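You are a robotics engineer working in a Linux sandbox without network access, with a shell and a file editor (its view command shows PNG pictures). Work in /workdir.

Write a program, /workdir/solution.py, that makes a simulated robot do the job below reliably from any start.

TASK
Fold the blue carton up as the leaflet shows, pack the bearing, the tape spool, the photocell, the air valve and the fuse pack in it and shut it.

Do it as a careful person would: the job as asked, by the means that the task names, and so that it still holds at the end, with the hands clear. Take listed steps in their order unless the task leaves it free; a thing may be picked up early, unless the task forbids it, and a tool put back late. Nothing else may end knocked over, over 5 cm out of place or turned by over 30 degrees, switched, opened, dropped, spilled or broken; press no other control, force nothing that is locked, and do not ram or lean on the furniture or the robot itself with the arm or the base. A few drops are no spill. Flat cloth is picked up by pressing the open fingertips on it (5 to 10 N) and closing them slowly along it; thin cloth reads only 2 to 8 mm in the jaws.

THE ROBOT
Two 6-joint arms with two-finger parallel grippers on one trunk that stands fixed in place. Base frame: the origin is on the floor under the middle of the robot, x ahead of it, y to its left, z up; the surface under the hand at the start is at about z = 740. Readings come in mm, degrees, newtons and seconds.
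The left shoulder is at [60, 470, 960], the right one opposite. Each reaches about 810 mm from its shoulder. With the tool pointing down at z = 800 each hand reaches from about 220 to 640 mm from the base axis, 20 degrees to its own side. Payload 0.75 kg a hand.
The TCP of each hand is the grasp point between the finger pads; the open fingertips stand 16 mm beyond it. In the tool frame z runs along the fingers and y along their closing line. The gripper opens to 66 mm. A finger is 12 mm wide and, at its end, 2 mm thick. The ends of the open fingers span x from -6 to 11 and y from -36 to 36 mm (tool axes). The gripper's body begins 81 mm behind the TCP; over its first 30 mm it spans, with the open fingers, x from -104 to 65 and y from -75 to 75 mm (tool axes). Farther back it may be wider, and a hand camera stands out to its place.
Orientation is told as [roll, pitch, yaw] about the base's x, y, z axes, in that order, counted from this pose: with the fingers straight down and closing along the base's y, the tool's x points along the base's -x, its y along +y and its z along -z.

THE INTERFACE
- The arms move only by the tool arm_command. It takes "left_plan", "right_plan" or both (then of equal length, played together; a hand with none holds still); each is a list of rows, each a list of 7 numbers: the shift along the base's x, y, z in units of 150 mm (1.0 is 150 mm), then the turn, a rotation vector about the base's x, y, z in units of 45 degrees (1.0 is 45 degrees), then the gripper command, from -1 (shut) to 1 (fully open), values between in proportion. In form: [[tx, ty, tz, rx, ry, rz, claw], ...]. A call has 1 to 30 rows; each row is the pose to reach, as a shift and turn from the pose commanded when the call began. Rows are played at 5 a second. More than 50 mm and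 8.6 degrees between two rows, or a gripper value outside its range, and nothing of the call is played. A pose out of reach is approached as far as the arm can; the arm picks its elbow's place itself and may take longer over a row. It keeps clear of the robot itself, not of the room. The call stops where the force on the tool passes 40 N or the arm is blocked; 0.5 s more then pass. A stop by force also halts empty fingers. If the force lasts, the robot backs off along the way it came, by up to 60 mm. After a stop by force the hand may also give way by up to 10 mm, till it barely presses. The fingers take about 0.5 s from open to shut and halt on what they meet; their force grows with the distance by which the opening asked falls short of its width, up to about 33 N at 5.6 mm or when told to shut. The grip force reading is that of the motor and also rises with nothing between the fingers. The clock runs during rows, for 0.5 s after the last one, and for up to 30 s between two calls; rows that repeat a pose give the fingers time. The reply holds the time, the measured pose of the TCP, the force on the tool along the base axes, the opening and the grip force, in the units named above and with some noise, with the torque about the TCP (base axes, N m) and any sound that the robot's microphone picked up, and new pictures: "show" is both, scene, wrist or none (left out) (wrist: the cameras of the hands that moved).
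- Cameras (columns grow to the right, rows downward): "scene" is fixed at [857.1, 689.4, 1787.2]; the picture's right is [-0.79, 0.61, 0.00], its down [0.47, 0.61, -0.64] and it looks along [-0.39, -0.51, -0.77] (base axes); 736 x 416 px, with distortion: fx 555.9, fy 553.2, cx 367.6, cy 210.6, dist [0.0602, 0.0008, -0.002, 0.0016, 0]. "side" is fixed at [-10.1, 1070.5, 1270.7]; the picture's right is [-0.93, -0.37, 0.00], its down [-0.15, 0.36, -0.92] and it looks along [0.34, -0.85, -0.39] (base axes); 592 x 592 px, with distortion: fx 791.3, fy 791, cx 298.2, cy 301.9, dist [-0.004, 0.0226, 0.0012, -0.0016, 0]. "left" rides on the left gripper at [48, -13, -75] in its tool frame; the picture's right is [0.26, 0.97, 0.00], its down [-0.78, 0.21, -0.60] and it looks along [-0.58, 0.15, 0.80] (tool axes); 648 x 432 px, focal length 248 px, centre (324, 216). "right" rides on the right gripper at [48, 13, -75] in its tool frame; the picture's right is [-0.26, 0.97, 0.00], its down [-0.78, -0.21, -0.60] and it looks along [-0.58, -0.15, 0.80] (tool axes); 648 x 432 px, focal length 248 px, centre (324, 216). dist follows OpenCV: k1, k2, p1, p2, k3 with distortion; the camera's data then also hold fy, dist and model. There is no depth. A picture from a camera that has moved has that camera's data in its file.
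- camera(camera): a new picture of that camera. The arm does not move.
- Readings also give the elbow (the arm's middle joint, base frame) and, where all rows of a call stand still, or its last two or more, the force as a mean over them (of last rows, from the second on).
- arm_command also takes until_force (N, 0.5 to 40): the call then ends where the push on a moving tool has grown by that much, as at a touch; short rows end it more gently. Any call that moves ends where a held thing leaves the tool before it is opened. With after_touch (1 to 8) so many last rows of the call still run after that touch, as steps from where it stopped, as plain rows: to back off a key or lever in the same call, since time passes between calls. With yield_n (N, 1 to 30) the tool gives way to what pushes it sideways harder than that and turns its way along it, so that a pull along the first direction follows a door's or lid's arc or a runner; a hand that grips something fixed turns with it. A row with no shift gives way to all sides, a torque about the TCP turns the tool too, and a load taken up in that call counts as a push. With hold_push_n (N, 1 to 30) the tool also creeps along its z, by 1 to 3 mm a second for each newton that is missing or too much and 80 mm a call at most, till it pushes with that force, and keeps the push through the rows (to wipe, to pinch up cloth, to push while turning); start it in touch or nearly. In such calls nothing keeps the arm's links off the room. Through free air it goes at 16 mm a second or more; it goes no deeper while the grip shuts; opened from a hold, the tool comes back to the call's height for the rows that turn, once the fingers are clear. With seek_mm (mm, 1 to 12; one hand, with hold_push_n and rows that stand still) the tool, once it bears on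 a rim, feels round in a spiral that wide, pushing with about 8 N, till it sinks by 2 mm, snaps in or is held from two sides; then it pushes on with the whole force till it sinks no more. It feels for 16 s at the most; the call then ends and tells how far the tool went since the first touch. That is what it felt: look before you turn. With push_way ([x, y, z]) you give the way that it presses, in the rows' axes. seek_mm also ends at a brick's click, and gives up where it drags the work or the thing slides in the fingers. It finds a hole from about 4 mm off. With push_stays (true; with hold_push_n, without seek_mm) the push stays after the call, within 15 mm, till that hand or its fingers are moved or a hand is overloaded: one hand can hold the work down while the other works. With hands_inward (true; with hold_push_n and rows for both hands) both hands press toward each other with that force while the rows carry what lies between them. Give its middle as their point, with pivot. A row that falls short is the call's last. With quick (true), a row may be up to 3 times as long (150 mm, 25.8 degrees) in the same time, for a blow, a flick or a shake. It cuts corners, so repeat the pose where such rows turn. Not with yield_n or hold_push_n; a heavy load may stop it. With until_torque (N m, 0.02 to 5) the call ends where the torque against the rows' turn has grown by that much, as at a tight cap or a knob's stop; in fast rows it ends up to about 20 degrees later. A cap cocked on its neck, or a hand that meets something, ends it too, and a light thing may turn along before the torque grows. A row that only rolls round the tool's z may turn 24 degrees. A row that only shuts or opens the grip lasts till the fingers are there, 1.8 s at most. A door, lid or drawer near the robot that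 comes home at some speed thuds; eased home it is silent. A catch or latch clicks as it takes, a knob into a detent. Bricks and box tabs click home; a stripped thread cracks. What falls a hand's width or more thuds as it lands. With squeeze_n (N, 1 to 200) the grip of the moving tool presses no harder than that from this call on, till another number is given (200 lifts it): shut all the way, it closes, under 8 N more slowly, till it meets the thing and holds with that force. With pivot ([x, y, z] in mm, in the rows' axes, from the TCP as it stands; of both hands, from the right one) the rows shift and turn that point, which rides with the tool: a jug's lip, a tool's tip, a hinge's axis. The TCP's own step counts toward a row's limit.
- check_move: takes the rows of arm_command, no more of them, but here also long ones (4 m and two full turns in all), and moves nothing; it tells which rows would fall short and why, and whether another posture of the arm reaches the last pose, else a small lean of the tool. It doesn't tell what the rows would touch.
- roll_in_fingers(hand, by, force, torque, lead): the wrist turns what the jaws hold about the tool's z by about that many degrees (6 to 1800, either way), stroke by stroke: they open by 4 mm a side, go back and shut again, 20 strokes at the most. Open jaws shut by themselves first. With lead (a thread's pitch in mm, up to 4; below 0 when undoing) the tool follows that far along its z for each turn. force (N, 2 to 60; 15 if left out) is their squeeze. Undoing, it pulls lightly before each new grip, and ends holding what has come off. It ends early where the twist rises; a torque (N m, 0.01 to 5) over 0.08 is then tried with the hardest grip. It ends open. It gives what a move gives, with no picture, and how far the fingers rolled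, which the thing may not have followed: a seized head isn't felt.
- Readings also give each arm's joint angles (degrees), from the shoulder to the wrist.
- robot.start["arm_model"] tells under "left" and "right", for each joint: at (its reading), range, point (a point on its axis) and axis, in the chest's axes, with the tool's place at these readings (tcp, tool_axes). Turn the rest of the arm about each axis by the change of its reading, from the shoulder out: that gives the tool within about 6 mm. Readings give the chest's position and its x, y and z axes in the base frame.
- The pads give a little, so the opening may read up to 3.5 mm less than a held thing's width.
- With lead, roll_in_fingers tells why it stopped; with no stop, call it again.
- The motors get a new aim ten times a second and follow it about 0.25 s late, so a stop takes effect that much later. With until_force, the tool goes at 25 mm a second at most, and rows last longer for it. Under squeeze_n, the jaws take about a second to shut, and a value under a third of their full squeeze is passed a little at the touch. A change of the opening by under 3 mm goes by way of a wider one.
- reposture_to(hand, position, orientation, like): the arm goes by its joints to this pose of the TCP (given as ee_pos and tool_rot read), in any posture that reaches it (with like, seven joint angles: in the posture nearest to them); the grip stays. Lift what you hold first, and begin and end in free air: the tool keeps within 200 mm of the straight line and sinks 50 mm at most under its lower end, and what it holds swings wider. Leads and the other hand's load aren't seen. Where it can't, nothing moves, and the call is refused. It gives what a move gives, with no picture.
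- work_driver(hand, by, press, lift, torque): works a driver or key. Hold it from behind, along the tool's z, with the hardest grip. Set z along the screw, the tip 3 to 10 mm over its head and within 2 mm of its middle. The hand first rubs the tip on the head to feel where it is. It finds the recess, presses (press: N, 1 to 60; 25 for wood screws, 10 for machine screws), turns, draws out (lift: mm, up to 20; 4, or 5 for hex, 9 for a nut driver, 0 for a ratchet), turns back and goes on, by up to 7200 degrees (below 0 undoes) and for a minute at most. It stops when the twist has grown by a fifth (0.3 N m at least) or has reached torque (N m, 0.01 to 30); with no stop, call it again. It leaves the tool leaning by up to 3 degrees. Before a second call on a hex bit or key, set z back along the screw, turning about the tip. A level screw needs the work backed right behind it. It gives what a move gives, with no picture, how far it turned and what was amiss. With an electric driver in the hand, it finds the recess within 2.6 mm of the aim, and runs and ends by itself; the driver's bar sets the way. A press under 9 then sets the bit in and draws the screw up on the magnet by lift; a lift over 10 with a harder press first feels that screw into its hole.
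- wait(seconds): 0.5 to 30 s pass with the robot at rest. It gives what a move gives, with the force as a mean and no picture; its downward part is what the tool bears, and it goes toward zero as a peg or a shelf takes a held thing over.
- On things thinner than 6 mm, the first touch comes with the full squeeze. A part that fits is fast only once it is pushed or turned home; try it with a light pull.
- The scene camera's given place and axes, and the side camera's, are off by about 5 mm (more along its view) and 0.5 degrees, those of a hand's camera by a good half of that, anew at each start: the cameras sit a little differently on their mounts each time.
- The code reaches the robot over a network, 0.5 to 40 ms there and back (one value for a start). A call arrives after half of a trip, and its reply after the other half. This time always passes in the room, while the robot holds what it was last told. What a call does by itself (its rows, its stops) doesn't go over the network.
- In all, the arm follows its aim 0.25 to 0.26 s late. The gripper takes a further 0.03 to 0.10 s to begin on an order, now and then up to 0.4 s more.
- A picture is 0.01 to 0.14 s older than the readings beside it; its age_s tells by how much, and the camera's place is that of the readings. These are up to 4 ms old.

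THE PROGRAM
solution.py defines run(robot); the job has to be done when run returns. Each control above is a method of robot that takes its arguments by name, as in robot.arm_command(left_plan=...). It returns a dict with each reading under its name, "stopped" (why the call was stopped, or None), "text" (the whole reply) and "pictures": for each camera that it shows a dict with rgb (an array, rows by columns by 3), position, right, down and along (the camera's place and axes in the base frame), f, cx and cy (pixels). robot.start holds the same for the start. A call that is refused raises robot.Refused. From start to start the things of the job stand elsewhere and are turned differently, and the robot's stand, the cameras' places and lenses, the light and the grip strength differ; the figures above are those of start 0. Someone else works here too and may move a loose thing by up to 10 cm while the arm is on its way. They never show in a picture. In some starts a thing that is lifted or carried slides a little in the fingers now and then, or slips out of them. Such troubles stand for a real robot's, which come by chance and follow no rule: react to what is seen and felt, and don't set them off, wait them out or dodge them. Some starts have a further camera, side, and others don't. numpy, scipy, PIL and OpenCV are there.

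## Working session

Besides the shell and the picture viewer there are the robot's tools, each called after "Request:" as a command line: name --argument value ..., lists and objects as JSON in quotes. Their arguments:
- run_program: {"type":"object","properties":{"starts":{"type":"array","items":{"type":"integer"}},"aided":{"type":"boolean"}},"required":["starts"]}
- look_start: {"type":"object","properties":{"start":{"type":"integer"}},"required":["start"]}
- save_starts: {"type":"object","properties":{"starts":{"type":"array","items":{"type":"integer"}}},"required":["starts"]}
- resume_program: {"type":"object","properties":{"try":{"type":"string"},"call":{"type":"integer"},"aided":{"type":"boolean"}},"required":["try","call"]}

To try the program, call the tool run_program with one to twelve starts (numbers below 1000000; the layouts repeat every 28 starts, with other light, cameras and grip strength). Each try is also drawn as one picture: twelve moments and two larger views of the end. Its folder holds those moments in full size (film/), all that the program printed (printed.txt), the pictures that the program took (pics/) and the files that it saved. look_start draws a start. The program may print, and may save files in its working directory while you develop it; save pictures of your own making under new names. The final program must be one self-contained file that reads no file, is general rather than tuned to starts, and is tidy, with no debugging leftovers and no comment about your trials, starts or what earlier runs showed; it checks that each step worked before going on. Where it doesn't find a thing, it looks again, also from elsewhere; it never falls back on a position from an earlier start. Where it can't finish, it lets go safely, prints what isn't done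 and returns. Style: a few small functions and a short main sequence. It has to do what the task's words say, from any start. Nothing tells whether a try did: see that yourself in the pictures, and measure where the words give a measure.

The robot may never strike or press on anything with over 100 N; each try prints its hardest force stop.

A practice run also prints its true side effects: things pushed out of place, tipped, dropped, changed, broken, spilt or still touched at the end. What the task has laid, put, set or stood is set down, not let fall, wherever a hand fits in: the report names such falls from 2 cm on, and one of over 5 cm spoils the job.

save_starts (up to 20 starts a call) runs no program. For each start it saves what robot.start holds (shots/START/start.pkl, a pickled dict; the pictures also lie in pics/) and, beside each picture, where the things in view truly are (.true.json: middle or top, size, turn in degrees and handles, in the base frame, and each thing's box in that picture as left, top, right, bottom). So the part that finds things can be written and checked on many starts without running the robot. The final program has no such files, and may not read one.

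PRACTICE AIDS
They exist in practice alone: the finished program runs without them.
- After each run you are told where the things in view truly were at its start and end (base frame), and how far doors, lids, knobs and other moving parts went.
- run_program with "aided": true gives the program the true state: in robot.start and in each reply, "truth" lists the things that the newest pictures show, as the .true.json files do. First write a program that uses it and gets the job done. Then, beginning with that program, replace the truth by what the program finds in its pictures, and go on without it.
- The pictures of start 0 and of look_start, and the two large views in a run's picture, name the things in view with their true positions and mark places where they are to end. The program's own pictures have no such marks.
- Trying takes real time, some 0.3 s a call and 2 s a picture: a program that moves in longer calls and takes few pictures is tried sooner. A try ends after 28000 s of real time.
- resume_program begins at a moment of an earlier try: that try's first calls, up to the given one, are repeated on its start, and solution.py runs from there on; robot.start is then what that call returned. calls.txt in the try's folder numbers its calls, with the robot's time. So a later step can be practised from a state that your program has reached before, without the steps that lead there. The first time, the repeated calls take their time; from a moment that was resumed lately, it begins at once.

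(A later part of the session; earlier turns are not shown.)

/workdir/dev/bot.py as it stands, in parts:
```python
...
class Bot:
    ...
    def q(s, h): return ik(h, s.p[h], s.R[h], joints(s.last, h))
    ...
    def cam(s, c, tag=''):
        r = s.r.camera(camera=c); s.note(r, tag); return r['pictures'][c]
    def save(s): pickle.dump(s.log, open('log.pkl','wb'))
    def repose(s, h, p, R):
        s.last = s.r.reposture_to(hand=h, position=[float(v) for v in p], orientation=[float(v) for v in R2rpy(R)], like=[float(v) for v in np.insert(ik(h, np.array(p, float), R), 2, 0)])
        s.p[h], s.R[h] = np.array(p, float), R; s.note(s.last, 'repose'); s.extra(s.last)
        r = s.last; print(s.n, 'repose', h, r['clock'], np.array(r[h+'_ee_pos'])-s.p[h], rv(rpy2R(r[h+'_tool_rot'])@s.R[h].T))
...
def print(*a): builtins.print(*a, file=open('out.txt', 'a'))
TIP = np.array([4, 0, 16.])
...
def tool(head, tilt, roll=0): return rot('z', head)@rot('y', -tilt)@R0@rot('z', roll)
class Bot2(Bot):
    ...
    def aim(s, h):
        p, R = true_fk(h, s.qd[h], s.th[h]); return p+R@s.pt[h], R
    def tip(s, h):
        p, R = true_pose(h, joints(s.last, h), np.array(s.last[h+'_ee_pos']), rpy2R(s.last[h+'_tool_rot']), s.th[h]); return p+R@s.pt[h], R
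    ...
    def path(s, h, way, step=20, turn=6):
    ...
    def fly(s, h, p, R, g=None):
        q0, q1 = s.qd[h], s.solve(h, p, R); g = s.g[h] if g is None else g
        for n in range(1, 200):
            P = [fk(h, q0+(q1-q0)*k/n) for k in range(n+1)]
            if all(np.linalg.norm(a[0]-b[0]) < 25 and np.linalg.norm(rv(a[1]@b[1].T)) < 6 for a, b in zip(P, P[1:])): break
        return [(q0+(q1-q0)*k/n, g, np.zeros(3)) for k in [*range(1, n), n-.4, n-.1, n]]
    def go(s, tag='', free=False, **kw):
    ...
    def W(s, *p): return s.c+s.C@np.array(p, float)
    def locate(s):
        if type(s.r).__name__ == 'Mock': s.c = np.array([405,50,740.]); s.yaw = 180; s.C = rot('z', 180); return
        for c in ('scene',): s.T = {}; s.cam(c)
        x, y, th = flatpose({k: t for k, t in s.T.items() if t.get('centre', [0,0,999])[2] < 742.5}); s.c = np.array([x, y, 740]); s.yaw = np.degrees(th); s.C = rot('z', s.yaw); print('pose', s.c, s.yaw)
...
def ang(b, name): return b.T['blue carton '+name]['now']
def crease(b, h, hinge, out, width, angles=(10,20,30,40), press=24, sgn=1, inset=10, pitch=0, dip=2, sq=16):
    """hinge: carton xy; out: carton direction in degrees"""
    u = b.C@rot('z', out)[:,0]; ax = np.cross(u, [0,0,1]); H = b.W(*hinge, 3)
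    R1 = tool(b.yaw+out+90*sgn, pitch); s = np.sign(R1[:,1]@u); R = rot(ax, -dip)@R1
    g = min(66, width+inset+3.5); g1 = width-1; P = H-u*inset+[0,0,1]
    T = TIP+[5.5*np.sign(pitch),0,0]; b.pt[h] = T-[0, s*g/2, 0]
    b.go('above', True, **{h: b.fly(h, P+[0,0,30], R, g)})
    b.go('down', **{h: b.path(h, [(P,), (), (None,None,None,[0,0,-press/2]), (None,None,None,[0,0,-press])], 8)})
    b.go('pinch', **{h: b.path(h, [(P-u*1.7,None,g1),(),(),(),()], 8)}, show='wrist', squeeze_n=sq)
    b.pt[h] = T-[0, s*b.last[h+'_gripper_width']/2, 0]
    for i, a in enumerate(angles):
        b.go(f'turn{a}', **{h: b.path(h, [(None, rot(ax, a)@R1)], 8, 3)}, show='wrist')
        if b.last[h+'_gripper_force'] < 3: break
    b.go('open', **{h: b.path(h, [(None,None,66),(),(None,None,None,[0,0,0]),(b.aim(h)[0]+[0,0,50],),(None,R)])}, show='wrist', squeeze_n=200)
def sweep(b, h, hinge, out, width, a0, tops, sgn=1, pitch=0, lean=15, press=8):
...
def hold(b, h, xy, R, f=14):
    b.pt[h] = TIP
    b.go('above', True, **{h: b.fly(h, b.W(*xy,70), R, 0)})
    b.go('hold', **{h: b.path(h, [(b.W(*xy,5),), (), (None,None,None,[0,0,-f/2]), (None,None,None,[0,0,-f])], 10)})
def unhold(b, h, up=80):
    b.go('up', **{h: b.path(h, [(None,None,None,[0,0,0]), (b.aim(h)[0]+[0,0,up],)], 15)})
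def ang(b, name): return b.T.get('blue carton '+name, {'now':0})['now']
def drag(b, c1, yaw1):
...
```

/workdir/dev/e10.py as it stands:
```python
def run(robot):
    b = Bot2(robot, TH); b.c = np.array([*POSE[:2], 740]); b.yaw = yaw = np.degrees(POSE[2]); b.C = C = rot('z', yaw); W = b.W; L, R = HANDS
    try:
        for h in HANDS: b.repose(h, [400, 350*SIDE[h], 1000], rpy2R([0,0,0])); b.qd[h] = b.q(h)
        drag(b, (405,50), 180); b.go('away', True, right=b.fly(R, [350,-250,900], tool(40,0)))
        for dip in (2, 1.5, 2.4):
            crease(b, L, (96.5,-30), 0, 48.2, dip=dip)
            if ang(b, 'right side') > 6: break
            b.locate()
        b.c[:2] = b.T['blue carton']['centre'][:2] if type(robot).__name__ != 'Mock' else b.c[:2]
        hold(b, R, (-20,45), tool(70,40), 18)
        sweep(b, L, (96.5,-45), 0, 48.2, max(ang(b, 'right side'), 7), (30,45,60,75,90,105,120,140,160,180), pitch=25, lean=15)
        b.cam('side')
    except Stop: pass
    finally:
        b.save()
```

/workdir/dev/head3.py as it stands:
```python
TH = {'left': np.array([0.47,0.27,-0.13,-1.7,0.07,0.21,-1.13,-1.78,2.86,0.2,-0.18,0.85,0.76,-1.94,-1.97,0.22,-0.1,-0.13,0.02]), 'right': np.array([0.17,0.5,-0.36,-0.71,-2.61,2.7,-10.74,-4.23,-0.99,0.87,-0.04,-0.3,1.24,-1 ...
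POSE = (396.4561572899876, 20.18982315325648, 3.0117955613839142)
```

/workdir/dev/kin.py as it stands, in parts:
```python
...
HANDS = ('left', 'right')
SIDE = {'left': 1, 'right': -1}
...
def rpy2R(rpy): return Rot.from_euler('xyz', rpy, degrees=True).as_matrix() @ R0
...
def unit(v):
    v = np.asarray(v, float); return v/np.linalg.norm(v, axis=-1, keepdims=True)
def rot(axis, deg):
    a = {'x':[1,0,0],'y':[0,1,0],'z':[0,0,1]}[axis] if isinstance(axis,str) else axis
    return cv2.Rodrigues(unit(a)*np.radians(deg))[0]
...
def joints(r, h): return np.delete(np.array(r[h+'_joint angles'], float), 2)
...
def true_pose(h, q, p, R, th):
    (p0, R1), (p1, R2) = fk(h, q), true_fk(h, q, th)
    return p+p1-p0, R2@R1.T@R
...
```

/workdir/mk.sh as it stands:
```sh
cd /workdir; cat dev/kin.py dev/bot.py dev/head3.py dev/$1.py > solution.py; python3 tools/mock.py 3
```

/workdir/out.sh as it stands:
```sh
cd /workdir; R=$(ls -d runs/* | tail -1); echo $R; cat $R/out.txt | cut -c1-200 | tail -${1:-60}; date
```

Request:
run_program --starts '[3]' --aided true

```text
start 3: the program ran to its end; ended at 28 s after 16 calls; force stops 1, the hardest at 47 N; side effects: kit box is still touched; picture: runs/024_start3/film.png
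truly, at the start (base frame, mm): blue carton middle [396.0, 20.0, 741.0], turned 173.0 degrees; bearing middle [374.0, 360.0, 749.0], turned -137.0 degrees; blue carton inside top [396.0, 19.0, 743.0], turned 173.0 degrees; tape spool middle [529.0, 282.0, 749.0], turned 66.0 degrees; photocell middle [266.0, 235.0, 749.0], turned -103.0 degrees; air valve middle [468.0, -368.0, 750.0], turned -5.0 degrees; fuse pack middle [299.0, -407.0, 749.0], turned -82.0 degrees; blue carton right front ear middle [291.0, 142.0, 741.0], turned to -0.0 degrees (shut 90.0, open 0.0); blue carton front wall middle [410.0, 125.0, 741.0], turned to -0.0 degrees (shut 90.0, open 0.0); blue carton wall top middle [414.0, 152.0, 741.0], turned to -0.0 degrees (shut 90.0, open 0.0); blue carton inner wall middle [417.0, 179.0, 741.0], turned to 0.0 degrees (shut 90.0, open 0.0); blue carton right side middle [277.0, 36.0, 741.0], turned to 0.0 degrees (shut 90.0, open 0.0); blue carton right lid wing middle [260.0, -173.0, 741.0], turned to 0.0 degrees (shut 90.0, open 0.0); blue carton lid middle [370.0, -184.0, 741.0], turned to 0.0 degrees (shut 90.0, open 0.0); blue carton back wall middle [383.0, -85.0, 741.0], turned to -0.0 degrees (shut 90.0, open 0.0); blue carton right back ear middle [263.0, -68.0, 741.0], turned to 0.0 degrees (shut 90.0, open 0.0)
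truly, at the end (base frame, mm): blue carton middle [404.0, 47.0, 741.0], turned 177.0 degrees; bearing middle [374.0, 360.0, 749.0], turned -137.0 degrees; blue carton inside top [404.0, 45.0, 743.0], turned 177.0 degrees; tape spool middle [529.0, 282.0, 749.0], turned 66.0 degrees; photocell middle [266.0, 235.0, 749.0], turned -103.0 degrees; air valve middle [468.0, -368.0, 750.0], turned -5.0 degrees; fuse pack middle [299.0, -407.0, 749.0], turned -82.0 degrees; blue carton right side middle [284.0, 52.0, 742.0], turned to 0.5 degrees (shut 90.0, open 0.0); blue carton right front ear middle [289.0, 160.0, 742.0], turned to 0.1 degrees (shut 90.0, open 0.0); blue carton right back ear middle [279.0, -53.0, 742.0], turned to 0.1 degrees (shut 90.0, open 0.0); blue carton front wall middle [409.0, 152.0, 742.0], turned to 0.1 degrees (shut 90.0, open 0.0); blue carton wall top middle [410.0, 180.0, 742.0], turned to -0.0 degrees (shut 90.0, open 0.0); blue carton back wall middle [399.0, -59.0, 742.0], turned to 0.1 degrees (shut 90.0, open 0.0); blue carton inner wall middle [412.0, 207.0, 742.0], turned to -0.0 degrees (shut 90.0, open 0.0); blue carton lid flap middle [390.0, -255.0, 742.0], turned to 0.2 degrees (shut 90.0, open 0.0); blue carton lid middle [394.0, -159.0, 742.0], turned to -0.1 degrees (shut 90.0, open 0.0)
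truly, parts that move: blue carton right front ear turns from 90 (shut) to 0 (open) degrees: -0 at the start, -0 to 0.1 on the way, 0.1 at the end; blue carton front wall turns from 90 (shut) to 0 (open) degrees: -0 at the start, -0 to 0.1 on the way, 0.1 at the end; blue carton wall top turns from 90 (shut) to 0 (open) degrees: -0 at the start, -0 to -0 on the way, -0 at the end; blue carton inner wall turns from 90 (shut) to 0 (open) degrees: 0 at the start, 0 to 0 on the way, -0 at the end; blue carton right side turns from 90 (shut) to 0 (open) degrees: 0 at the start, 0 to 14.4 on the way, 0.5 at the end; blue carton right lid wing turns from 90 (shut) to 0 (open) degrees: 0 at the start, 0 to 0.1 on the way, 0.1 at the end; blue carton lid turns from 90 (shut) to 0 (open) degrees: 0 at the start, -0.1 to 0 on the way, -0.1 at the end; blue carton back wall turns from 90 (shut) to 0 (open) degrees: -0 at the start, -0 to 0.1 on the way, 0.1 at the end
```

```bash
cd /workdir; sh out.sh 70 | tail -n +17 | grep -v above
```

```text
10 away r tip [ 42.7 297.3 159.3] err [-0.6 -1.  -0.7] F [-6.4 -5.7 -2.4] dq [0.3] w 19.8 0.0  
12 down l tip [ 87.1 -29.8   3.9] err [ 0.6  0.2 -0.1] F [ 0.6  0.8 25.3] dq [0.] w 62.1 1.0  
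13 pinch l tip [ 85.2 -29.8   4. ] err [0.4 0.2 0. ] F [-0.1  0.5 27.4] dq [0.2] w 56.2 16.7  [407, 46, 741, 177, 0]
14 turn10 l tip [ 87.6 -30.    4.2] err [0.1 0.  0.2] F [ 3.2 -4.1 25.1] dq [0.2] w 55.6 14.0  rs=14.4
15 turn20 l tip [ 85.1 -30.5   2.8] err [-2.4 -0.5 -1.1] F [ 0.9 -1.1 21.6] dq [-0.1] w 46.5 0.1  [405, 46, 741, 177, 0] rs=0.2
   !! stops so far: 1, the hardest at 47 N
   !! stopped in row 1 (left hand): the force on the tool passed its limit at 47 N (the readings are from after the stop); the commanded pose is now the measured one
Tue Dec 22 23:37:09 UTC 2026
```

```bash
cd /workdir; python3 - <<'EOF'
s=open('dev/bot.py').read()
s=s.replace("angles=(10,20,30,40), press=24, sgn=1, inset=10, pitch=0, dip=2, sq=16)","angles=(25,40), press=22, sgn=1, inset=10, pitch=0, dip=2, sq=19, fa=7)")
s=s.replace("[(P-u*1.7,None,g1),(),(),(),()], 8)","[(P-u*1.7,None,g1),(),(None,None,None,[0,0,-press]-u*fa),(),(),()], 8)").replace("rot(ax, a)@R1)], 8, 3)","rot(ax, a)@R1)], 8, 1)")
s=s.replace("[(None,None,66),(),(None,None,None,[0,0,0]),(b.aim(h)[0]+[0,0,50],),(None,R)]","[(None,None,None,[0,0,-5]),(b.aim(h)[0]+[0,0,5],None,None,[0,0,0]),(None,None,66),(),(b.aim(h)[0]+[0,0,50],),(None,R)]")
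open('dev/bot.py','w').write(s)
EOF
sed -i 's/(2, 1.5, 2.4)/(2.3, 2.7, 2)/' dev/e10.py; sh mk.sh e10
```

```text
ok 41 calls 84.79999999999997 s
```

Request:
run_program --starts '[3]' --aided true

```text
start 3: the program ran to its end; ended at 23 s after 13 calls; force stops 1, the hardest at 40 N; side effects: none; picture: runs/025_start3/film.png
truly, at the start (base frame, mm): blue carton middle [396.0, 20.0, 741.0], turned 173.0 degrees; bearing middle [374.0, 360.0, 749.0], turned -137.0 degrees; blue carton inside top [396.0, 19.0, 743.0], turned 173.0 degrees; tape spool middle [529.0, 282.0, 749.0], turned 66.0 degrees; photocell middle [266.0, 235.0, 749.0], turned -103.0 degrees; air valve middle [468.0, -368.0, 750.0], turned -5.0 degrees; fuse pack middle [299.0, -407.0, 749.0], turned -82.0 degrees; blue carton right front ear middle [291.0, 142.0, 741.0], turned to -0.0 degrees (shut 90.0, open 0.0); blue carton front wall middle [410.0, 125.0, 741.0], turned to -0.0 degrees (shut 90.0, open 0.0); blue carton wall top middle [414.0, 152.0, 741.0], turned to -0.0 degrees (shut 90.0, open 0.0); blue carton inner wall middle [417.0, 179.0, 741.0], turned to 0.0 degrees (shut 90.0, open 0.0); blue carton right side middle [277.0, 36.0, 741.0], turned to 0.0 degrees (shut 90.0, open 0.0); blue carton right lid wing middle [260.0, -173.0, 741.0], turned to 0.0 degrees (shut 90.0, open 0.0); blue carton lid middle [370.0, -184.0, 741.0], turned to 0.0 degrees (shut 90.0, open 0.0); blue carton back wall middle [383.0, -85.0, 741.0], turned to -0.0 degrees (shut 90.0, open 0.0); blue carton right back ear middle [263.0, -68.0, 741.0], turned to 0.0 degrees (shut 90.0, open 0.0)
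truly, at the end (base frame, mm): blue carton middle [408.0, 47.0, 741.0], turned 178.0 degrees; bearing middle [374.0, 360.0, 749.0], turned -137.0 degrees; blue carton inside top [408.0, 45.0, 743.0], turned 178.0 degrees; tape spool middle [529.0, 282.0, 749.0], turned 66.0 degrees; photocell middle [266.0, 235.0, 749.0], turned -103.0 degrees; air valve middle [468.0, -368.0, 750.0], turned -5.0 degrees; fuse pack middle [299.0, -407.0, 749.0], turned -82.0 degrees; blue carton right side middle [287.0, 52.0, 742.0], turned to 0.3 degrees (shut 90.0, open 0.0); blue carton right front ear middle [292.0, 159.0, 742.0], turned to 0.2 degrees (shut 90.0, open 0.0); blue carton right back ear middle [283.0, -53.0, 742.0], turned to 0.1 degrees (shut 90.0, open 0.0); blue carton front wall middle [413.0, 152.0, 742.0], turned to 0.1 degrees (shut 90.0, open 0.0); blue carton wall top middle [414.0, 180.0, 742.0], turned to -0.0 degrees (shut 90.0, open 0.0); blue carton back wall middle [403.0, -59.0, 742.0], turned to 0.0 degrees (shut 90.0, open 0.0); blue carton lid flap middle [395.0, -255.0, 742.0], turned to 0.1 degrees (shut 90.0, open 0.0); blue carton inner wall middle [415.0, 207.0, 742.0], turned to -0.0 degrees (shut 90.0, open 0.0); blue carton lid middle [399.0, -159.0, 742.0], turned to -0.0 degrees (shut 90.0, open 0.0)
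truly, parts that move: blue carton right front ear turns from 90 (shut) to 0 (open) degrees: -0 at the start, -0 to 0.2 on the way, 0.2 at the end; blue carton front wall turns from 90 (shut) to 0 (open) degrees: -0 at the start, -0 to 0.1 on the way, 0.1 at the end; blue carton wall top turns from 90 (shut) to 0 (open) degrees: -0 at the start, -0 to -0 on the way, -0 at the end; blue carton inner wall turns from 90 (shut) to 0 (open) degrees: 0 at the start, 0 to 0 on the way, -0 at the end; blue carton right side turns from 90 (shut) to 0 (open) degrees: 0 at the start, 0 to 0.3 on the way, 0.3 at the end; blue carton right lid wing turns from 90 (shut) to 0 (open) degrees: 0 at the start, 0 to 0.1 on the way, 0.1 at the end; blue carton lid turns from 90 (shut) to 0 (open) degrees: 0 at the start, 0 to 0 on the way, -0 at the end; blue carton back wall turns from 90 (shut) to 0 (open) degrees: -0 at the start, -0 to -0 on the way, 0 at the end
```

```bash
cd /workdir; sh out.sh 70 | tail -n +17 | grep -v above
```

```text
10 away r tip [ 44.6 298.6 159. ] err [-0.6 -0.5 -1. ] F [-6.8 -5.8 -2.4] dq [0.2] w 19.8 0.0  
12 down l tip [ 87.3 -29.9   4. ] err [0.8 0.1 0. ] F [-1.6  2.  23.9] dq [0.] w 62.1 0.1  
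   !! stops so far: 1, the hardest at 40 N
   !! stopped in row 2 (left hand): the force on the tool passed its limit at 40 N (the readings are from after the stop); the commanded pose is now the measured one
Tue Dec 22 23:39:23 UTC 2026
```

```bash
cd /workdir; cat > tools/lip.py <<'EOF'
import sys,pickle;sys.path[:0]=['/workdir/dev']
from kin import *
exec(open('dev/head3.py').read())
np.set_printoptions(precision=2)
def show(run,h,name,hx):
    L=pickle.load(open(f'runs/{run}_start3/log.pkl','rb'));print(run)
    for n,e in enumerate(L):
        r=e['r']
        if not e['tag'].startswith(('pinch','turn')) or not r['pictures'].get(h): continue
        T={t['name']:t for t in r['truth']}
        if 'blue carton '+name not in T: continue
        t=T['blue carton '+name];a=np.radians(t['now'])
        p,R=true_pose(h,joints(r,h),np.array(r[h+'_ee_pos']),rpy2R(r[h+'_tool_rot']),TH[h]);g=r[h+'_gripper_width']
        A,B=sorted([p+R@[4,s*g/2,16] for s in (1,-1)],key=lambda v:-v[0])
        print(n,e['tag'],r['clock'],'ang',t['now'],'g',g,r[h+'_gripper_force'],'roll %.1f'%np.degrees(np.arcsin((B[2]-A[2])/g)),'inner z %.1f outer z %.1f edge mid z %.1f diff %.2f'%(A[2]-740,B[2]-740,1.5+hx*np.sin(a),B[2]-740-1.5-hx*np.sin(a)),'pitch %.1f'%np.degrees(np.arcsin(R[2,0])),r[h+'_ft_force'])
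for r in ('020','021','024'): show(r,'left','right side',48.2)
show('021','right','right lid wing',39.4)
EOF
python3 tools/lip.py
```

```text
020
5 pinch 10.8 ang -0.0 g 56.5 9.5 roll -2.7 inner z 3.8 outer z 1.2 edge mid z 1.5 diff -0.32 pitch -0.3 [-3.5, 9.3, 24.7]
6 turn3 12.1 ang 7.4 g 56.4 9.3 roll 3.5 inner z 4.1 outer z 7.5 edge mid z 7.7 diff -0.20 pitch 0.3 [-4.8, 8.2, 21.9]
7 turn6 13.1 ang 10.5 g 56.2 8.9 roll 6.2 inner z 4.2 outer z 10.2 edge mid z 10.3 diff -0.04 pitch 0.5 [-5.8, 8.6, 21.6]
8 turn9 14.0 ang 13.6 g 55.9 8.0 roll 8.9 inner z 4.0 outer z 12.7 edge mid z 12.8 diff -0.15 pitch 0.7 [-5.6, 7.2, 22.8]
9 turn13 15.2 ang 17.8 g 55.6 7.4 roll 12.7 inner z 4.2 outer z 16.5 edge mid z 16.2 diff 0.24 pitch 1.1 [-8.5, 9.5, 22.5]
10 turn20 16.5 ang 2.3 g 51.9 0.1 roll 18.5 inner z 4.2 outer z 20.6 edge mid z 3.4 diff 17.19 pitch 1.5 [-6.8, 7.8, 23.6]
15 pinch 29.0 ang 2.4 g 56.7 19.7 roll -1.9 inner z 3.7 outer z 1.8 edge mid z 3.5 diff -1.73 pitch -0.4 [-1.2, 6.1, 32.9]
16 turn3 30.3 ang 9.1 g 56.4 18.1 roll 3.6 inner z 4.2 outer z 7.7 edge mid z 9.1 diff -1.43 pitch -0.2 [-3.6, 7.2, 28.3]
17 turn6 31.2 ang 12.0 g 56.2 18.3 roll 6.2 inner z 3.7 outer z 9.8 edge mid z 11.5 diff -1.71 pitch 0.3 [-5.0, 8.6, 29.9]
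18 turn9 32.1 ang 15.2 g 55.9 17.2 roll 8.9 inner z 3.9 outer z 12.6 edge mid z 14.1 diff -1.55 pitch 0.8 [-5.0, 7.3, 30.4]
19 turn13 33.0 ang 18.8 g 55.8 16.0 roll 11.9 inner z 4.0 outer z 15.5 edge mid z 17.0 diff -1.50 pitch 1.4 [-8.9, 8.6, 32.4]
20 turn20 34.4 ang 25.6 g 55.2 14.7 roll 17.6 inner z 4.2 outer z 20.8 edge mid z 22.3 diff -1.48 pitch 2.9 [-11.5, 9.2, 34.6]
21 turn30 36.1 ang 10.1 g 65.0 0.1 roll 23.6 inner z 5.0 outer z 31.1 edge mid z 10.0 diff 21.12 pitch 4.5 [3.5, -4.5, 6.4]
021
47 pinch 111.1 ang 0.4 g 56.7 15.6 roll -2.8 inner z 4.1 outer z 1.3 edge mid z 1.8 diff -0.50 pitch -0.2 [-1.2, 3.4, 24.9]
48 turn20 113.7 ang 26.4 g 55.4 11.3 roll 18.5 inner z 4.5 outer z 22.1 edge mid z 22.9 diff -0.88 pitch 1.8 [-8.9, 6.8, 22.6]
49 turn40 116.0 ang 7.3 g 46.5 0.2 roll 36.5 inner z 4.8 outer z 32.5 edge mid z 7.6 diff 24.85 pitch 1.9 [-9.9, 4.8, 25.5]
024
13 pinch 24.0 ang 0.1 g 56.2 16.7 roll -2.2 inner z 3.9 outer z 1.7 edge mid z 1.6 diff 0.16 pitch 0.2 [0.1, -0.5, 27.4]
14 turn10 25.5 ang 14.4 g 55.6 14.0 roll 9.7 inner z 4.2 outer z 13.6 edge mid z 13.5 diff 0.09 pitch 0.1 [-3.0, 4.3, 25.1]
15 turn20 26.8 ang 0.2 g 46.5 0.1 roll 19.4 inner z 4.4 outer z 19.9 edge mid z 1.7 diff 18.19 pitch -0.6 [-0.8, 1.1, 21.6]
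021
12 pinch 29.1 ang 2.4 g 48.1 16.3 roll -2.6 inner z 2.2 outer z -0.1 edge mid z 3.1 diff -3.21 pitch 0.4 [-5.2, -6.1, 19.7]
13 turn20 31.4 ang 30.0 g 46.5 10.4 roll 19.3 inner z 2.5 outer z 17.9 edge mid z 21.2 diff -3.28 pitch 1.5 [-11.4, -6.9, 22.3]
14 turn40 34.3 ang 50.5 g 41.9 9.4 roll 38.1 inner z 3.0 outer z 28.8 edge mid z 31.9 diff -3.09 pitch 2.2 [-12.1, -4.5, 26.9]
29 pinch 68.5 ang 23.7 g 43.9 1.0 roll 3.0 inner z -0.8 outer z 1.5 edge mid z 17.3 diff -15.81 pitch -0.3 [-4.8, -2.4, 16.3]
30 turn20 70.8 ang 23.7 g 42.1 0.0 roll 18.8 inner z 1.9 outer z 15.5 edge mid z 17.3 diff -1.84 pitch 1.0 [-6.5, -7.9, 19.4]
31 turn40 72.9 ang 23.7 g 37.5 0.0 roll 36.8 inner z 2.4 outer z 24.8 edge mid z 17.3 diff 7.51 pitch 1.5 [-4.9, -10.2, 24.8]
```

```bash
cd /workdir; python3 - <<'EOF'
s=open('dev/bot.py').read()
s=s.replace("angles=(25,40), press=22, sgn=1, inset=10, pitch=0, dip=2, sq=19, fa=7)","angles=(35,), press=17, sgn=1, inset=10, pitch=0, dip=2, sq=15, fa=5)")
s=s.replace("[(P-u*1.7,None,g1),(),(None,None,None,[0,0,-press]-u*fa),(),(),()], 8)","[(P-u*1.7,None,g1),(),(),(),(None,None,None,[0,0,-press]-u*fa),(),()], 8)").replace("rot(ax, a)@R1)], 8, 1)","rot(ax, a)@R1)], 8, 1.4)")
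open('dev/bot.py','w').write(s)
EOF
sed -i 's/(2.3, 2.7, 2)/(2, 2.4, 1.7)/' dev/e10.py; sh mk.sh e10
```

```text
ok 41 calls 85.99999999999996 s
```

Request:
run_program --starts '[3]' --aided true

```text
start 3: the program ran to its end; ended at 76 s after 38 calls; force stops 0; side effects: kit box is still touched; picture: runs/026_start3/film.png
truly, at the start (base frame, mm): blue carton middle [396.0, 20.0, 741.0], turned 173.0 degrees; bearing middle [374.0, 360.0, 749.0], turned -137.0 degrees; blue carton inside top [396.0, 19.0, 743.0], turned 173.0 degrees; tape spool middle [529.0, 282.0, 749.0], turned 66.0 degrees; photocell middle [266.0, 235.0, 749.0], turned -103.0 degrees; air valve middle [468.0, -368.0, 750.0], turned -5.0 degrees; fuse pack middle [299.0, -407.0, 749.0], turned -82.0 degrees; blue carton right front ear middle [291.0, 142.0, 741.0], turned to -0.0 degrees (shut 90.0, open 0.0); blue carton front wall middle [410.0, 125.0, 741.0], turned to -0.0 degrees (shut 90.0, open 0.0); blue carton wall top middle [414.0, 152.0, 741.0], turned to -0.0 degrees (shut 90.0, open 0.0); blue carton inner wall middle [417.0, 179.0, 741.0], turned to 0.0 degrees (shut 90.0, open 0.0); blue carton right side middle [277.0, 36.0, 741.0], turned to 0.0 degrees (shut 90.0, open 0.0); blue carton right lid wing middle [260.0, -173.0, 741.0], turned to 0.0 degrees (shut 90.0, open 0.0); blue carton lid middle [370.0, -184.0, 741.0], turned to 0.0 degrees (shut 90.0, open 0.0); blue carton back wall middle [383.0, -85.0, 741.0], turned to -0.0 degrees (shut 90.0, open 0.0); blue carton right back ear middle [263.0, -68.0, 741.0], turned to 0.0 degrees (shut 90.0, open 0.0)
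truly, at the end (base frame, mm): blue carton middle [415.0, 45.0, 741.0], turned 177.0 degrees; bearing middle [374.0, 360.0, 749.0], turned -137.0 degrees; blue carton inside top [415.0, 43.0, 743.0], turned 177.0 degrees; tape spool middle [529.0, 282.0, 749.0], turned 66.0 degrees; photocell middle [266.0, 235.0, 749.0], turned -103.0 degrees; air valve middle [468.0, -368.0, 750.0], turned -5.0 degrees; fuse pack middle [299.0, -407.0, 749.0], turned -82.0 degrees; blue carton back wall middle [409.0, -61.0, 741.0], turned to 0.1 degrees (shut 90.0, open 0.0); blue carton left side middle [536.0, 38.0, 741.0], turned to 0.1 degrees (shut 90.0, open 0.0); blue carton left back ear middle [529.0, -67.0, 742.0], turned to 0.4 degrees (shut 90.0, open 0.0); blue carton right side middle [295.0, 52.0, 744.0], turned to 6.5 degrees (shut 90.0, open 0.0); blue carton right front ear middle [301.0, 159.0, 744.0], turned to 0.0 degrees (shut 90.0, open 0.0); blue carton front wall middle [421.0, 151.0, 742.0], turned to 0.0 degrees (shut 90.0, open 0.0); blue carton right back ear middle [289.0, -53.0, 744.0], turned to 0.1 degrees (shut 90.0, open 0.0); blue carton lid middle [403.0, -161.0, 742.0], turned to -0.1 degrees (shut 90.0, open 0.0); blue carton wall top middle [423.0, 178.0, 742.0], turned to 0.0 degrees (shut 90.0, open 0.0)
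truly, parts that move: blue carton right front ear turns from 90 (shut) to 0 (open) degrees: -0 at the start, -0 to -0 on the way, 0 at the end; blue carton front wall turns from 90 (shut) to 0 (open) degrees: -0 at the start, -0 to 0.1 on the way, 0 at the end; blue carton wall top turns from 90 (shut) to 0 (open) degrees: -0 at the start, -0 to -0 on the way, 0 at the end; blue carton inner wall turns from 90 (shut) to 0 (open) degrees: 0 at the start, 0 to 0 on the way, -0 at the end; blue carton right side turns from 90 (shut) to 0 (open) degrees: 0 at the start, 0 to 6.5 on the way, 6.5 at the end; blue carton right lid wing turns from 90 (shut) to 0 (open) degrees: 0 at the start, 0 to 0.2 on the way, 0.2 at the end; blue carton lid turns from 90 (shut) to 0 (open) degrees: 0 at the start, -0.1 to 0 on the way, -0.1 at the end; blue carton back wall turns from 90 (shut) to 0 (open) degrees: -0 at the start, -0 to 0.1 on the way, 0.1 at the end
```

```bash
cd /workdir; sh out.sh 70 | tail -n +17 | grep -v above
```

```text
10 away r tip [ 41.9 297.8 159.5] err [-0.5 -0.6 -0.5] F [-6.1 -6.4 -1.2] dq [0.3] w 19.8 0.0  
12 down l tip [ 86.9 -30.6   3.9] err [ 0.4 -0.6 -0.1] F [-1.1  1.9 22.3] dq [-0.1] w 61.8 0.0  
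13 pinch l tip [ 84.9 -30.6   4.2] err [ 0.1 -0.6  0.2] F [ 7.9 -4.4 20.3] dq [1.6] w 55.9 12.7  [406, 46, 741, 177, 0]
14 turn35 l tip [ 84.1 -31.2   1.8] err [-3.6 -1.2 -2.1] F [ 5.   0.3 15.9] dq [1.2] w 45.4 0.1  [405, 46, 741, 177, 0]
15 open l tip [ 88.2 -28.4  54. ] err [0.5 1.6 0.1] F [-4.6  7.5 -3.6] dq [-0.1] w 66.0 0.0  [409, 45, 742, 177, 0]
pose [408.9  45.  740. ] 177.12072046197733
18 down l tip [ 87.  -30.4   4.1] err [ 0.5 -0.4  0.1] F [-0.8 -0.6 19.7] dq [-0.1] w 62.2 0.5  
19 pinch l tip [ 85.7 -30.4   4.1] err [ 0.9 -0.4  0.1] F [ 4.8 -0.8 19.8] dq [1.6] w 56.4 12.5  [408, 45, 741, 177, 0]
20 turn35 l tip [ 85.9 -31.2   1.7] err [-1.6 -1.2 -2.1] F [ 6.4 -2.9 17.7] dq [1.4] w 45.3 0.0  [409, 45, 741, 177, 0] rs=6.4
21 open l tip [ 87.6 -29.4  54.6] err [0.1 0.6 0.7] F [-5.   8.2 -3.3] dq [-0.2] w 65.8 0.1  [414, 43, 741, 177, 0]
23 hold r tip [-21.2  45.2   6.7] err [-1.2  0.2  1.7] F [ 4.1  5.5 23.7] dq [0.] w 0.0 25.8  
25 behind l tip [146.3 -45.5   2.1] err [ 2.8 -0.5 -1.1] F [ 4.3 -3.4  4. ] dq [0.5] w 65.8 0.0  
26 sweep30 l tip [139.6 -46.7  20.7] err [ 1.6 -1.7 -0.9] F [ 0.2  0.6 -3.7] dq [0.] w 65.8 0.0  [415, 45, 741, 177, 0]
27 sweep45 l tip [129.4 -47.5  20.8] err [ 1.3 -2.5 -1.2] F [ 0.7  0.8 -5.3] dq [-0.] w 65.8 0.0  
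28 sweep60 l tip [120.5 -47.5  28.1] err [ 1.6 -2.5 -1.7] F [ 4.1 -2.9  3.8] dq [0.1] w 65.8 0.0  
29 sweep75 l tip [110.  -46.4  33.8] err [ 1.7 -1.4 -1. ] F [ 3.9 -3.4  2.6] dq [0.2] w 65.8 0.1  
30 sweep90 l tip [ 99.8 -46.1  35.2] err [ 1.8 -1.1 -1.5] F [ 5.  -3.7  2. ] dq [0.1] w 65.8 0.0  
31 sweep105 l tip [ 91.1 -46.1  34.4] err [ 2.  -1.1 -1.5] F [ 4.7 -4.7  1.8] dq [0.1] w 65.8 0.1  
32 sweep120 l tip [ 83.  -45.3  31.3] err [ 2.3 -0.3 -1.6] F [ 5.8 -3.7  2.4] dq [0.2] w 65.8 0.2  
33 sweep140 l tip [ 74.3 -46.3  24.8] err [ 3.1 -1.3 -0.8] F [ 5.5 -4.2  1.5] dq [0.1] w 65.8 0.0  
34 sweep160 l tip [ 68.1 -45.5  15.3] err [ 3.2 -0.5 -0.3] F [ 5.5 -4.1  2. ] dq [0.3] w 65.8 0.2  
35 sweep180 l tip [ 65.3 -45.2   4.5] err [ 3.  -0.2  0.5] F [ 6.1 -4.2  5.4] dq [0.3] w 65.5 0.0  
36 press l tip [ 64.6 -45.3   4. ] err [ 2.3 -0.3  0. ] F [ 4.4 -5.3 13.4] dq [0.2] w 65.4 0.0  
37 back l tip [104.3 -45.3  92.3] err [ 1.3 -0.3 -0.4] F [-0.5  0.2 -4.3] dq [-0.] w 65.8 0.0  
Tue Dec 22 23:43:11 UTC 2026
```

```bash
cd /workdir; cat > dev/e11.py <<'EOF'
def run(robot):
    b = Bot2(robot, TH); b.c = np.array([*POSE[:2], 740]); b.yaw = yaw = np.degrees(POSE[2]); b.C = C = rot('z', yaw); W = b.W; L, R = HANDS
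    def rub(xy, z, N, Fs):
        b.pt[L] = TIP; p = W(*xy, z); t = unit(np.cross([0,0,1], p-[60,470,p[2]]))
        b.go('above', True, left=b.fly(L, p+[0,0,30], tool(-50,0), 0))
        b.go('press', left=b.path(L, [(p,),(),(None,None,None,[0,0,-N]),()], 8))
        for F in Fs: b.go(f'rub{F}', left=b.path(L, [(None,None,None,[0,0,-N]+t*f) for f in np.linspace(b.F[L]@t, F, 8)]+[(),()]))
        b.go('up', left=b.path(L, [(b.tip(L)[0],None,None,[0,0,-N]),(),(None,None,None,[0,0,0]),(p+[0,0,40],)]))
    try:
        for h in HANDS: b.repose(h, [400, 350*SIDE[h], 1000], rpy2R([0,0,0])); b.qd[h] = b.q(h)
        drag(b, (405,50), 180)
        hold(b, R, (-20,45), tool(70,40), 20)
        rub((60,-60), 4, 6, (3,8,-8))
        unhold(b, R); b.go('away', True, right=b.fly(R, [350,-250,900], tool(40,0))); b.locate()
        rub((0,-10), 4, 10, (3,10,-10)); b.locate()
        for dip in (2.4, 2.5, 2.4, 2.3, 2.2):
            a = ang(b, 'right side')
            crease(b, L, (96.5,-30), 0, 48.2*np.cos(np.radians(a)), dip=dip, inset=13)
            b.c[:2] = b.T['blue carton']['centre'][:2] if type(robot).__name__ != 'Mock' else b.c[:2]
            if ang(b, 'right side') > 18: break
        hold(b, R, (-20,45), tool(70,40), 20)
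        sweep(b, L, (96.5,-45), 0, 46.5, max(ang(b, 'right side'), 7), (30,45,60,75,90,105,120,140,160,180), pitch=25, lean=20)
        b.cam('side')
    except Stop: pass
    finally:
        b.save()
EOF
sh mk.sh e11
```

```text
MOCK call 9 hands 6 6
MOCK call 54 left jump/stretch [ 59.2  24.4 124.  -90.6   2.9  56.6] [ 58.8  23.5 123.7 -68.4   2.8  34. ]
MOCK call 55 left jump/stretch [ 58.3  25.5 123.3 -98.7   2.5  63.9] [ 57.8  24.7 122.9 -73.    2.2  37.8]
MOCK call 55 left jump/stretch [ 57.8  24.7 122.9 -73.    2.2  37.8] [ 57.3  24.1 122.4 -48.    2.3  12.4]
MOCK call 56 left jump/stretch [ 57.3  24.1 122.4 -48.    2.3  12.4] [ 56.3  23.8 121.6 -11.5   3.1 -24.6]
MOCK call 56 left jump/stretch [ 56.3  23.8 121.6 -11.5   3.1 -24.6] [ 54.5  23.9 119.8  18.8   6.4 -55.3]
ok 66 calls 149.30000000000007 s
```

Request:
run_program --starts '[3]' --aided true

```text
start 3: the program ran to its end; ended at 92 s after 41 calls; force stops 0; side effects: kit box is still touched; picture: runs/027_start3/film.png
truly, at the start (base frame, mm): blue carton middle [396.0, 20.0, 741.0], turned 173.0 degrees; bearing middle [374.0, 360.0, 749.0], turned -137.0 degrees; blue carton inside top [396.0, 19.0, 743.0], turned 173.0 degrees; tape spool middle [529.0, 282.0, 749.0], turned 66.0 degrees; photocell middle [266.0, 235.0, 749.0], turned -103.0 degrees; air valve middle [468.0, -368.0, 750.0], turned -5.0 degrees; fuse pack middle [299.0, -407.0, 749.0], turned -82.0 degrees; blue carton right front ear middle [291.0, 142.0, 741.0], turned to -0.0 degrees (shut 90.0, open 0.0); blue carton front wall middle [410.0, 125.0, 741.0], turned to -0.0 degrees (shut 90.0, open 0.0); blue carton wall top middle [414.0, 152.0, 741.0], turned to -0.0 degrees (shut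 90.0, open 0.0); blue carton inner wall middle [417.0, 179.0, 741.0], turned to 0.0 degrees (shut 90.0, open 0.0); blue carton right side middle [277.0, 36.0, 741.0], turned to 0.0 degrees (shut 90.0, open 0.0); blue carton right lid wing middle [260.0, -173.0, 741.0], turned to 0.0 degrees (shut 90.0, open 0.0); blue carton lid middle [370.0, -184.0, 741.0], turned to 0.0 degrees (shut 90.0, open 0.0); blue carton back wall middle [383.0, -85.0, 741.0], turned to -0.0 degrees (shut 90.0, open 0.0); blue carton right back ear middle [263.0, -68.0, 741.0], turned to 0.0 degrees (shut 90.0, open 0.0)
truly, at the end (base frame, mm): blue carton middle [424.0, 40.0, 741.0], turned 177.0 degrees; bearing middle [374.0, 360.0, 749.0], turned -137.0 degrees; blue carton inside top [424.0, 39.0, 743.0], turned 177.0 degrees; tape spool middle [529.0, 282.0, 749.0], turned 66.0 degrees; photocell middle [266.0, 235.0, 749.0], turned -103.0 degrees; air valve middle [468.0, -368.0, 750.0], turned -5.0 degrees; fuse pack middle [299.0, -407.0, 749.0], turned -82.0 degrees; blue carton right side middle [305.0, 47.0, 749.0], turned to 18.5 degrees (shut 90.0, open 0.0); blue carton back wall middle [419.0, -65.0, 741.0], turned to 0.1 degrees (shut 90.0, open 0.0); blue carton right front ear middle [311.0, 154.0, 749.0], turned to 0.0 degrees (shut 90.0, open 0.0); blue carton left side middle [545.0, 34.0, 742.0], turned to 0.3 degrees (shut 90.0, open 0.0); blue carton left back ear middle [539.0, -71.0, 742.0], turned to 0.2 degrees (shut 90.0, open 0.0); blue carton front wall middle [430.0, 146.0, 742.0], turned to 0.1 degrees (shut 90.0, open 0.0); blue carton right back ear middle [300.0, -58.0, 749.0], turned to 0.1 degrees (shut 90.0, open 0.0); blue carton wall top middle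 [431.0, 173.0, 742.0], turned to 0.0 degrees (shut 90.0, open 0.0); blue carton lid middle [414.0, -166.0, 741.0], turned to -0.1 degrees (shut 90.0, open 0.0)
truly, parts that move: blue carton right front ear turns from 90 (shut) to 0 (open) degrees: -0 at the start, -0 to -0 on the way, 0 at the end; blue carton front wall turns from 90 (shut) to 0 (open) degrees: -0 at the start, -0 to 0.4 on the way, 0.1 at the end; blue carton wall top turns from 90 (shut) to 0 (open) degrees: -0 at the start, -0 to -0 on the way, 0 at the end; blue carton inner wall turns from 90 (shut) to 0 (open) degrees: 0 at the start, 0 to 0 on the way, 0 at the end; blue carton right side turns from 90 (shut) to 0 (open) degrees: 0 at the start, 0 to 46.1 on the way, 18.5 at the end; blue carton right lid wing turns from 90 (shut) to 0 (open) degrees: 0 at the start, 0 to 0.3 on the way, 0.3 at the end; blue carton lid turns from 90 (shut) to 0 (open) degrees: 0 at the start, -0.2 to 0 on the way, -0.1 at the end; blue carton back wall turns from 90 (shut) to 0 (open) degrees: -0 at the start, -0 to 0.1 on the way, 0.1 at the end
```

```bash
cd /workdir; sh out.sh 100 | tail -n +16 | grep -v "above\| up \|down"
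```

```text
pose [410.3  48.2 740. ] 177.4712687004413
11 hold r tip [-20.   45.2   6.6] err [0.  0.2 1.6] F [ 5.6  6.5 25.1] dq [-0.1] w 0.0 25.4  
13 press l tip [ 66.2 -57.2   4.2] err [6.2 2.8 0.2] F [ 1.1 -2.3 12.7] dq [0.3] w 0.0 25.4  
14 rub3 l tip [ 66.1 -57.2   4.1] err [6.1 2.8 0.1] F [ 1.3  3.3 16.1] dq [1.1] w 0.0 25.8  
15 rub8 l tip [ 65.9 -57.3   4.1] err [5.9 2.7 0.1] F [ 6.4  4.1 14.5] dq [2.9] w 0.0 25.3  
16 rub-8 l tip [ 66.1 -57.3   4.2] err [6.1 2.7 0.2] F [-4.2 -6.2 14.4] dq [-2.7] w 0.0 25.8  
19 away r tip [ 46.1 299.9 159.4] err [-0.9 -0.7 -0.6] F [-5.7 -5.7 -1.4] dq [0.1] w 0.0 25.8  
pose [411.2  49.8 740. ] 177.53586496953565
22 press l tip [  2.9 -12.1   4. ] err [ 2.9 -2.1 -0. ] F [ 4.7 -5.3 18.5] dq [0.1] w 0.0 26.1  
23 rub3 l tip [  2.7 -12.1   4. ] err [ 2.7 -2.1 -0. ] F [10.2 -6.8 20.3] dq [1.4] w 0.0 25.6  
24 rub10 l tip [ -5.1 -18.    3.9] err [-5.1 -8.  -0.1] F [ 7.3  3.7 17.6] dq [3.4] w 0.0 25.2  
25 rub-10 l tip [ 6.7 -5.6  4.3] err [6.7 4.4 0.3] F [-5.8 -5.1 18. ] dq [-3.3] w 0.0 25.7  
pose [406.7  44.1 740. ] 177.67556208242152
30 pinch l tip [ 81.8 -28.5   4.1] err [0.  1.5 0.1] F [10.4 -8.1 22.2] dq [1.7] w 56.5 12.8  [408, 45, 741, 178, 0]
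31 turn35 l tip [ 83.3 -29.2   2. ] err [-2.5  0.8 -1.9] F [ 6.  -1.1 15.1] dq [1.4] w 46.0 0.0  [410, 44, 741, 178, 0] rs=6.6
32 open l tip [ 89.6 -27.4  53. ] err [ 3.7  2.6 -0.8] F [-4.8  6.9 -3.7] dq [-0.1] w 65.7 0.0  [414, 42, 741, 178, 0]
35 pinch l tip [ 81.3 -30.2   4. ] err [-0.5 -0.2 -0. ] F [ 9.  -5.6 21.5] dq [1.6] w 59.1 12.4  
36 turn35 l tip [ 83.5 -30.9   1.8] err [-0.9 -0.9 -2.1] F [ 9.3 -4.3 17.6] dq [1.6] w 48.8 5.8  [418, 42, 741, 178, 0] rs=46.1
37 open l tip [ 89.1 -26.   53.2] err [ 4.6  4.  -0.7] F [-5.1  7.7 -4.2] dq [-0.] w 65.8 0.0  [424, 39, 741, 177, 0] rs=18.5
39 hold r tip [-19.5  43.4   6.4] err [ 0.5 -1.6  1.4] F [ 4.3  7.1 25.4] dq [0.1] w 0.0 26.0  
   !! left hand out of reach, approached as far as the arm can: row 6 (row 6: the arm can't take that pose from this posture; short by 4.0 mm and 1.0 degrees)
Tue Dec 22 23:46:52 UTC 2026
```

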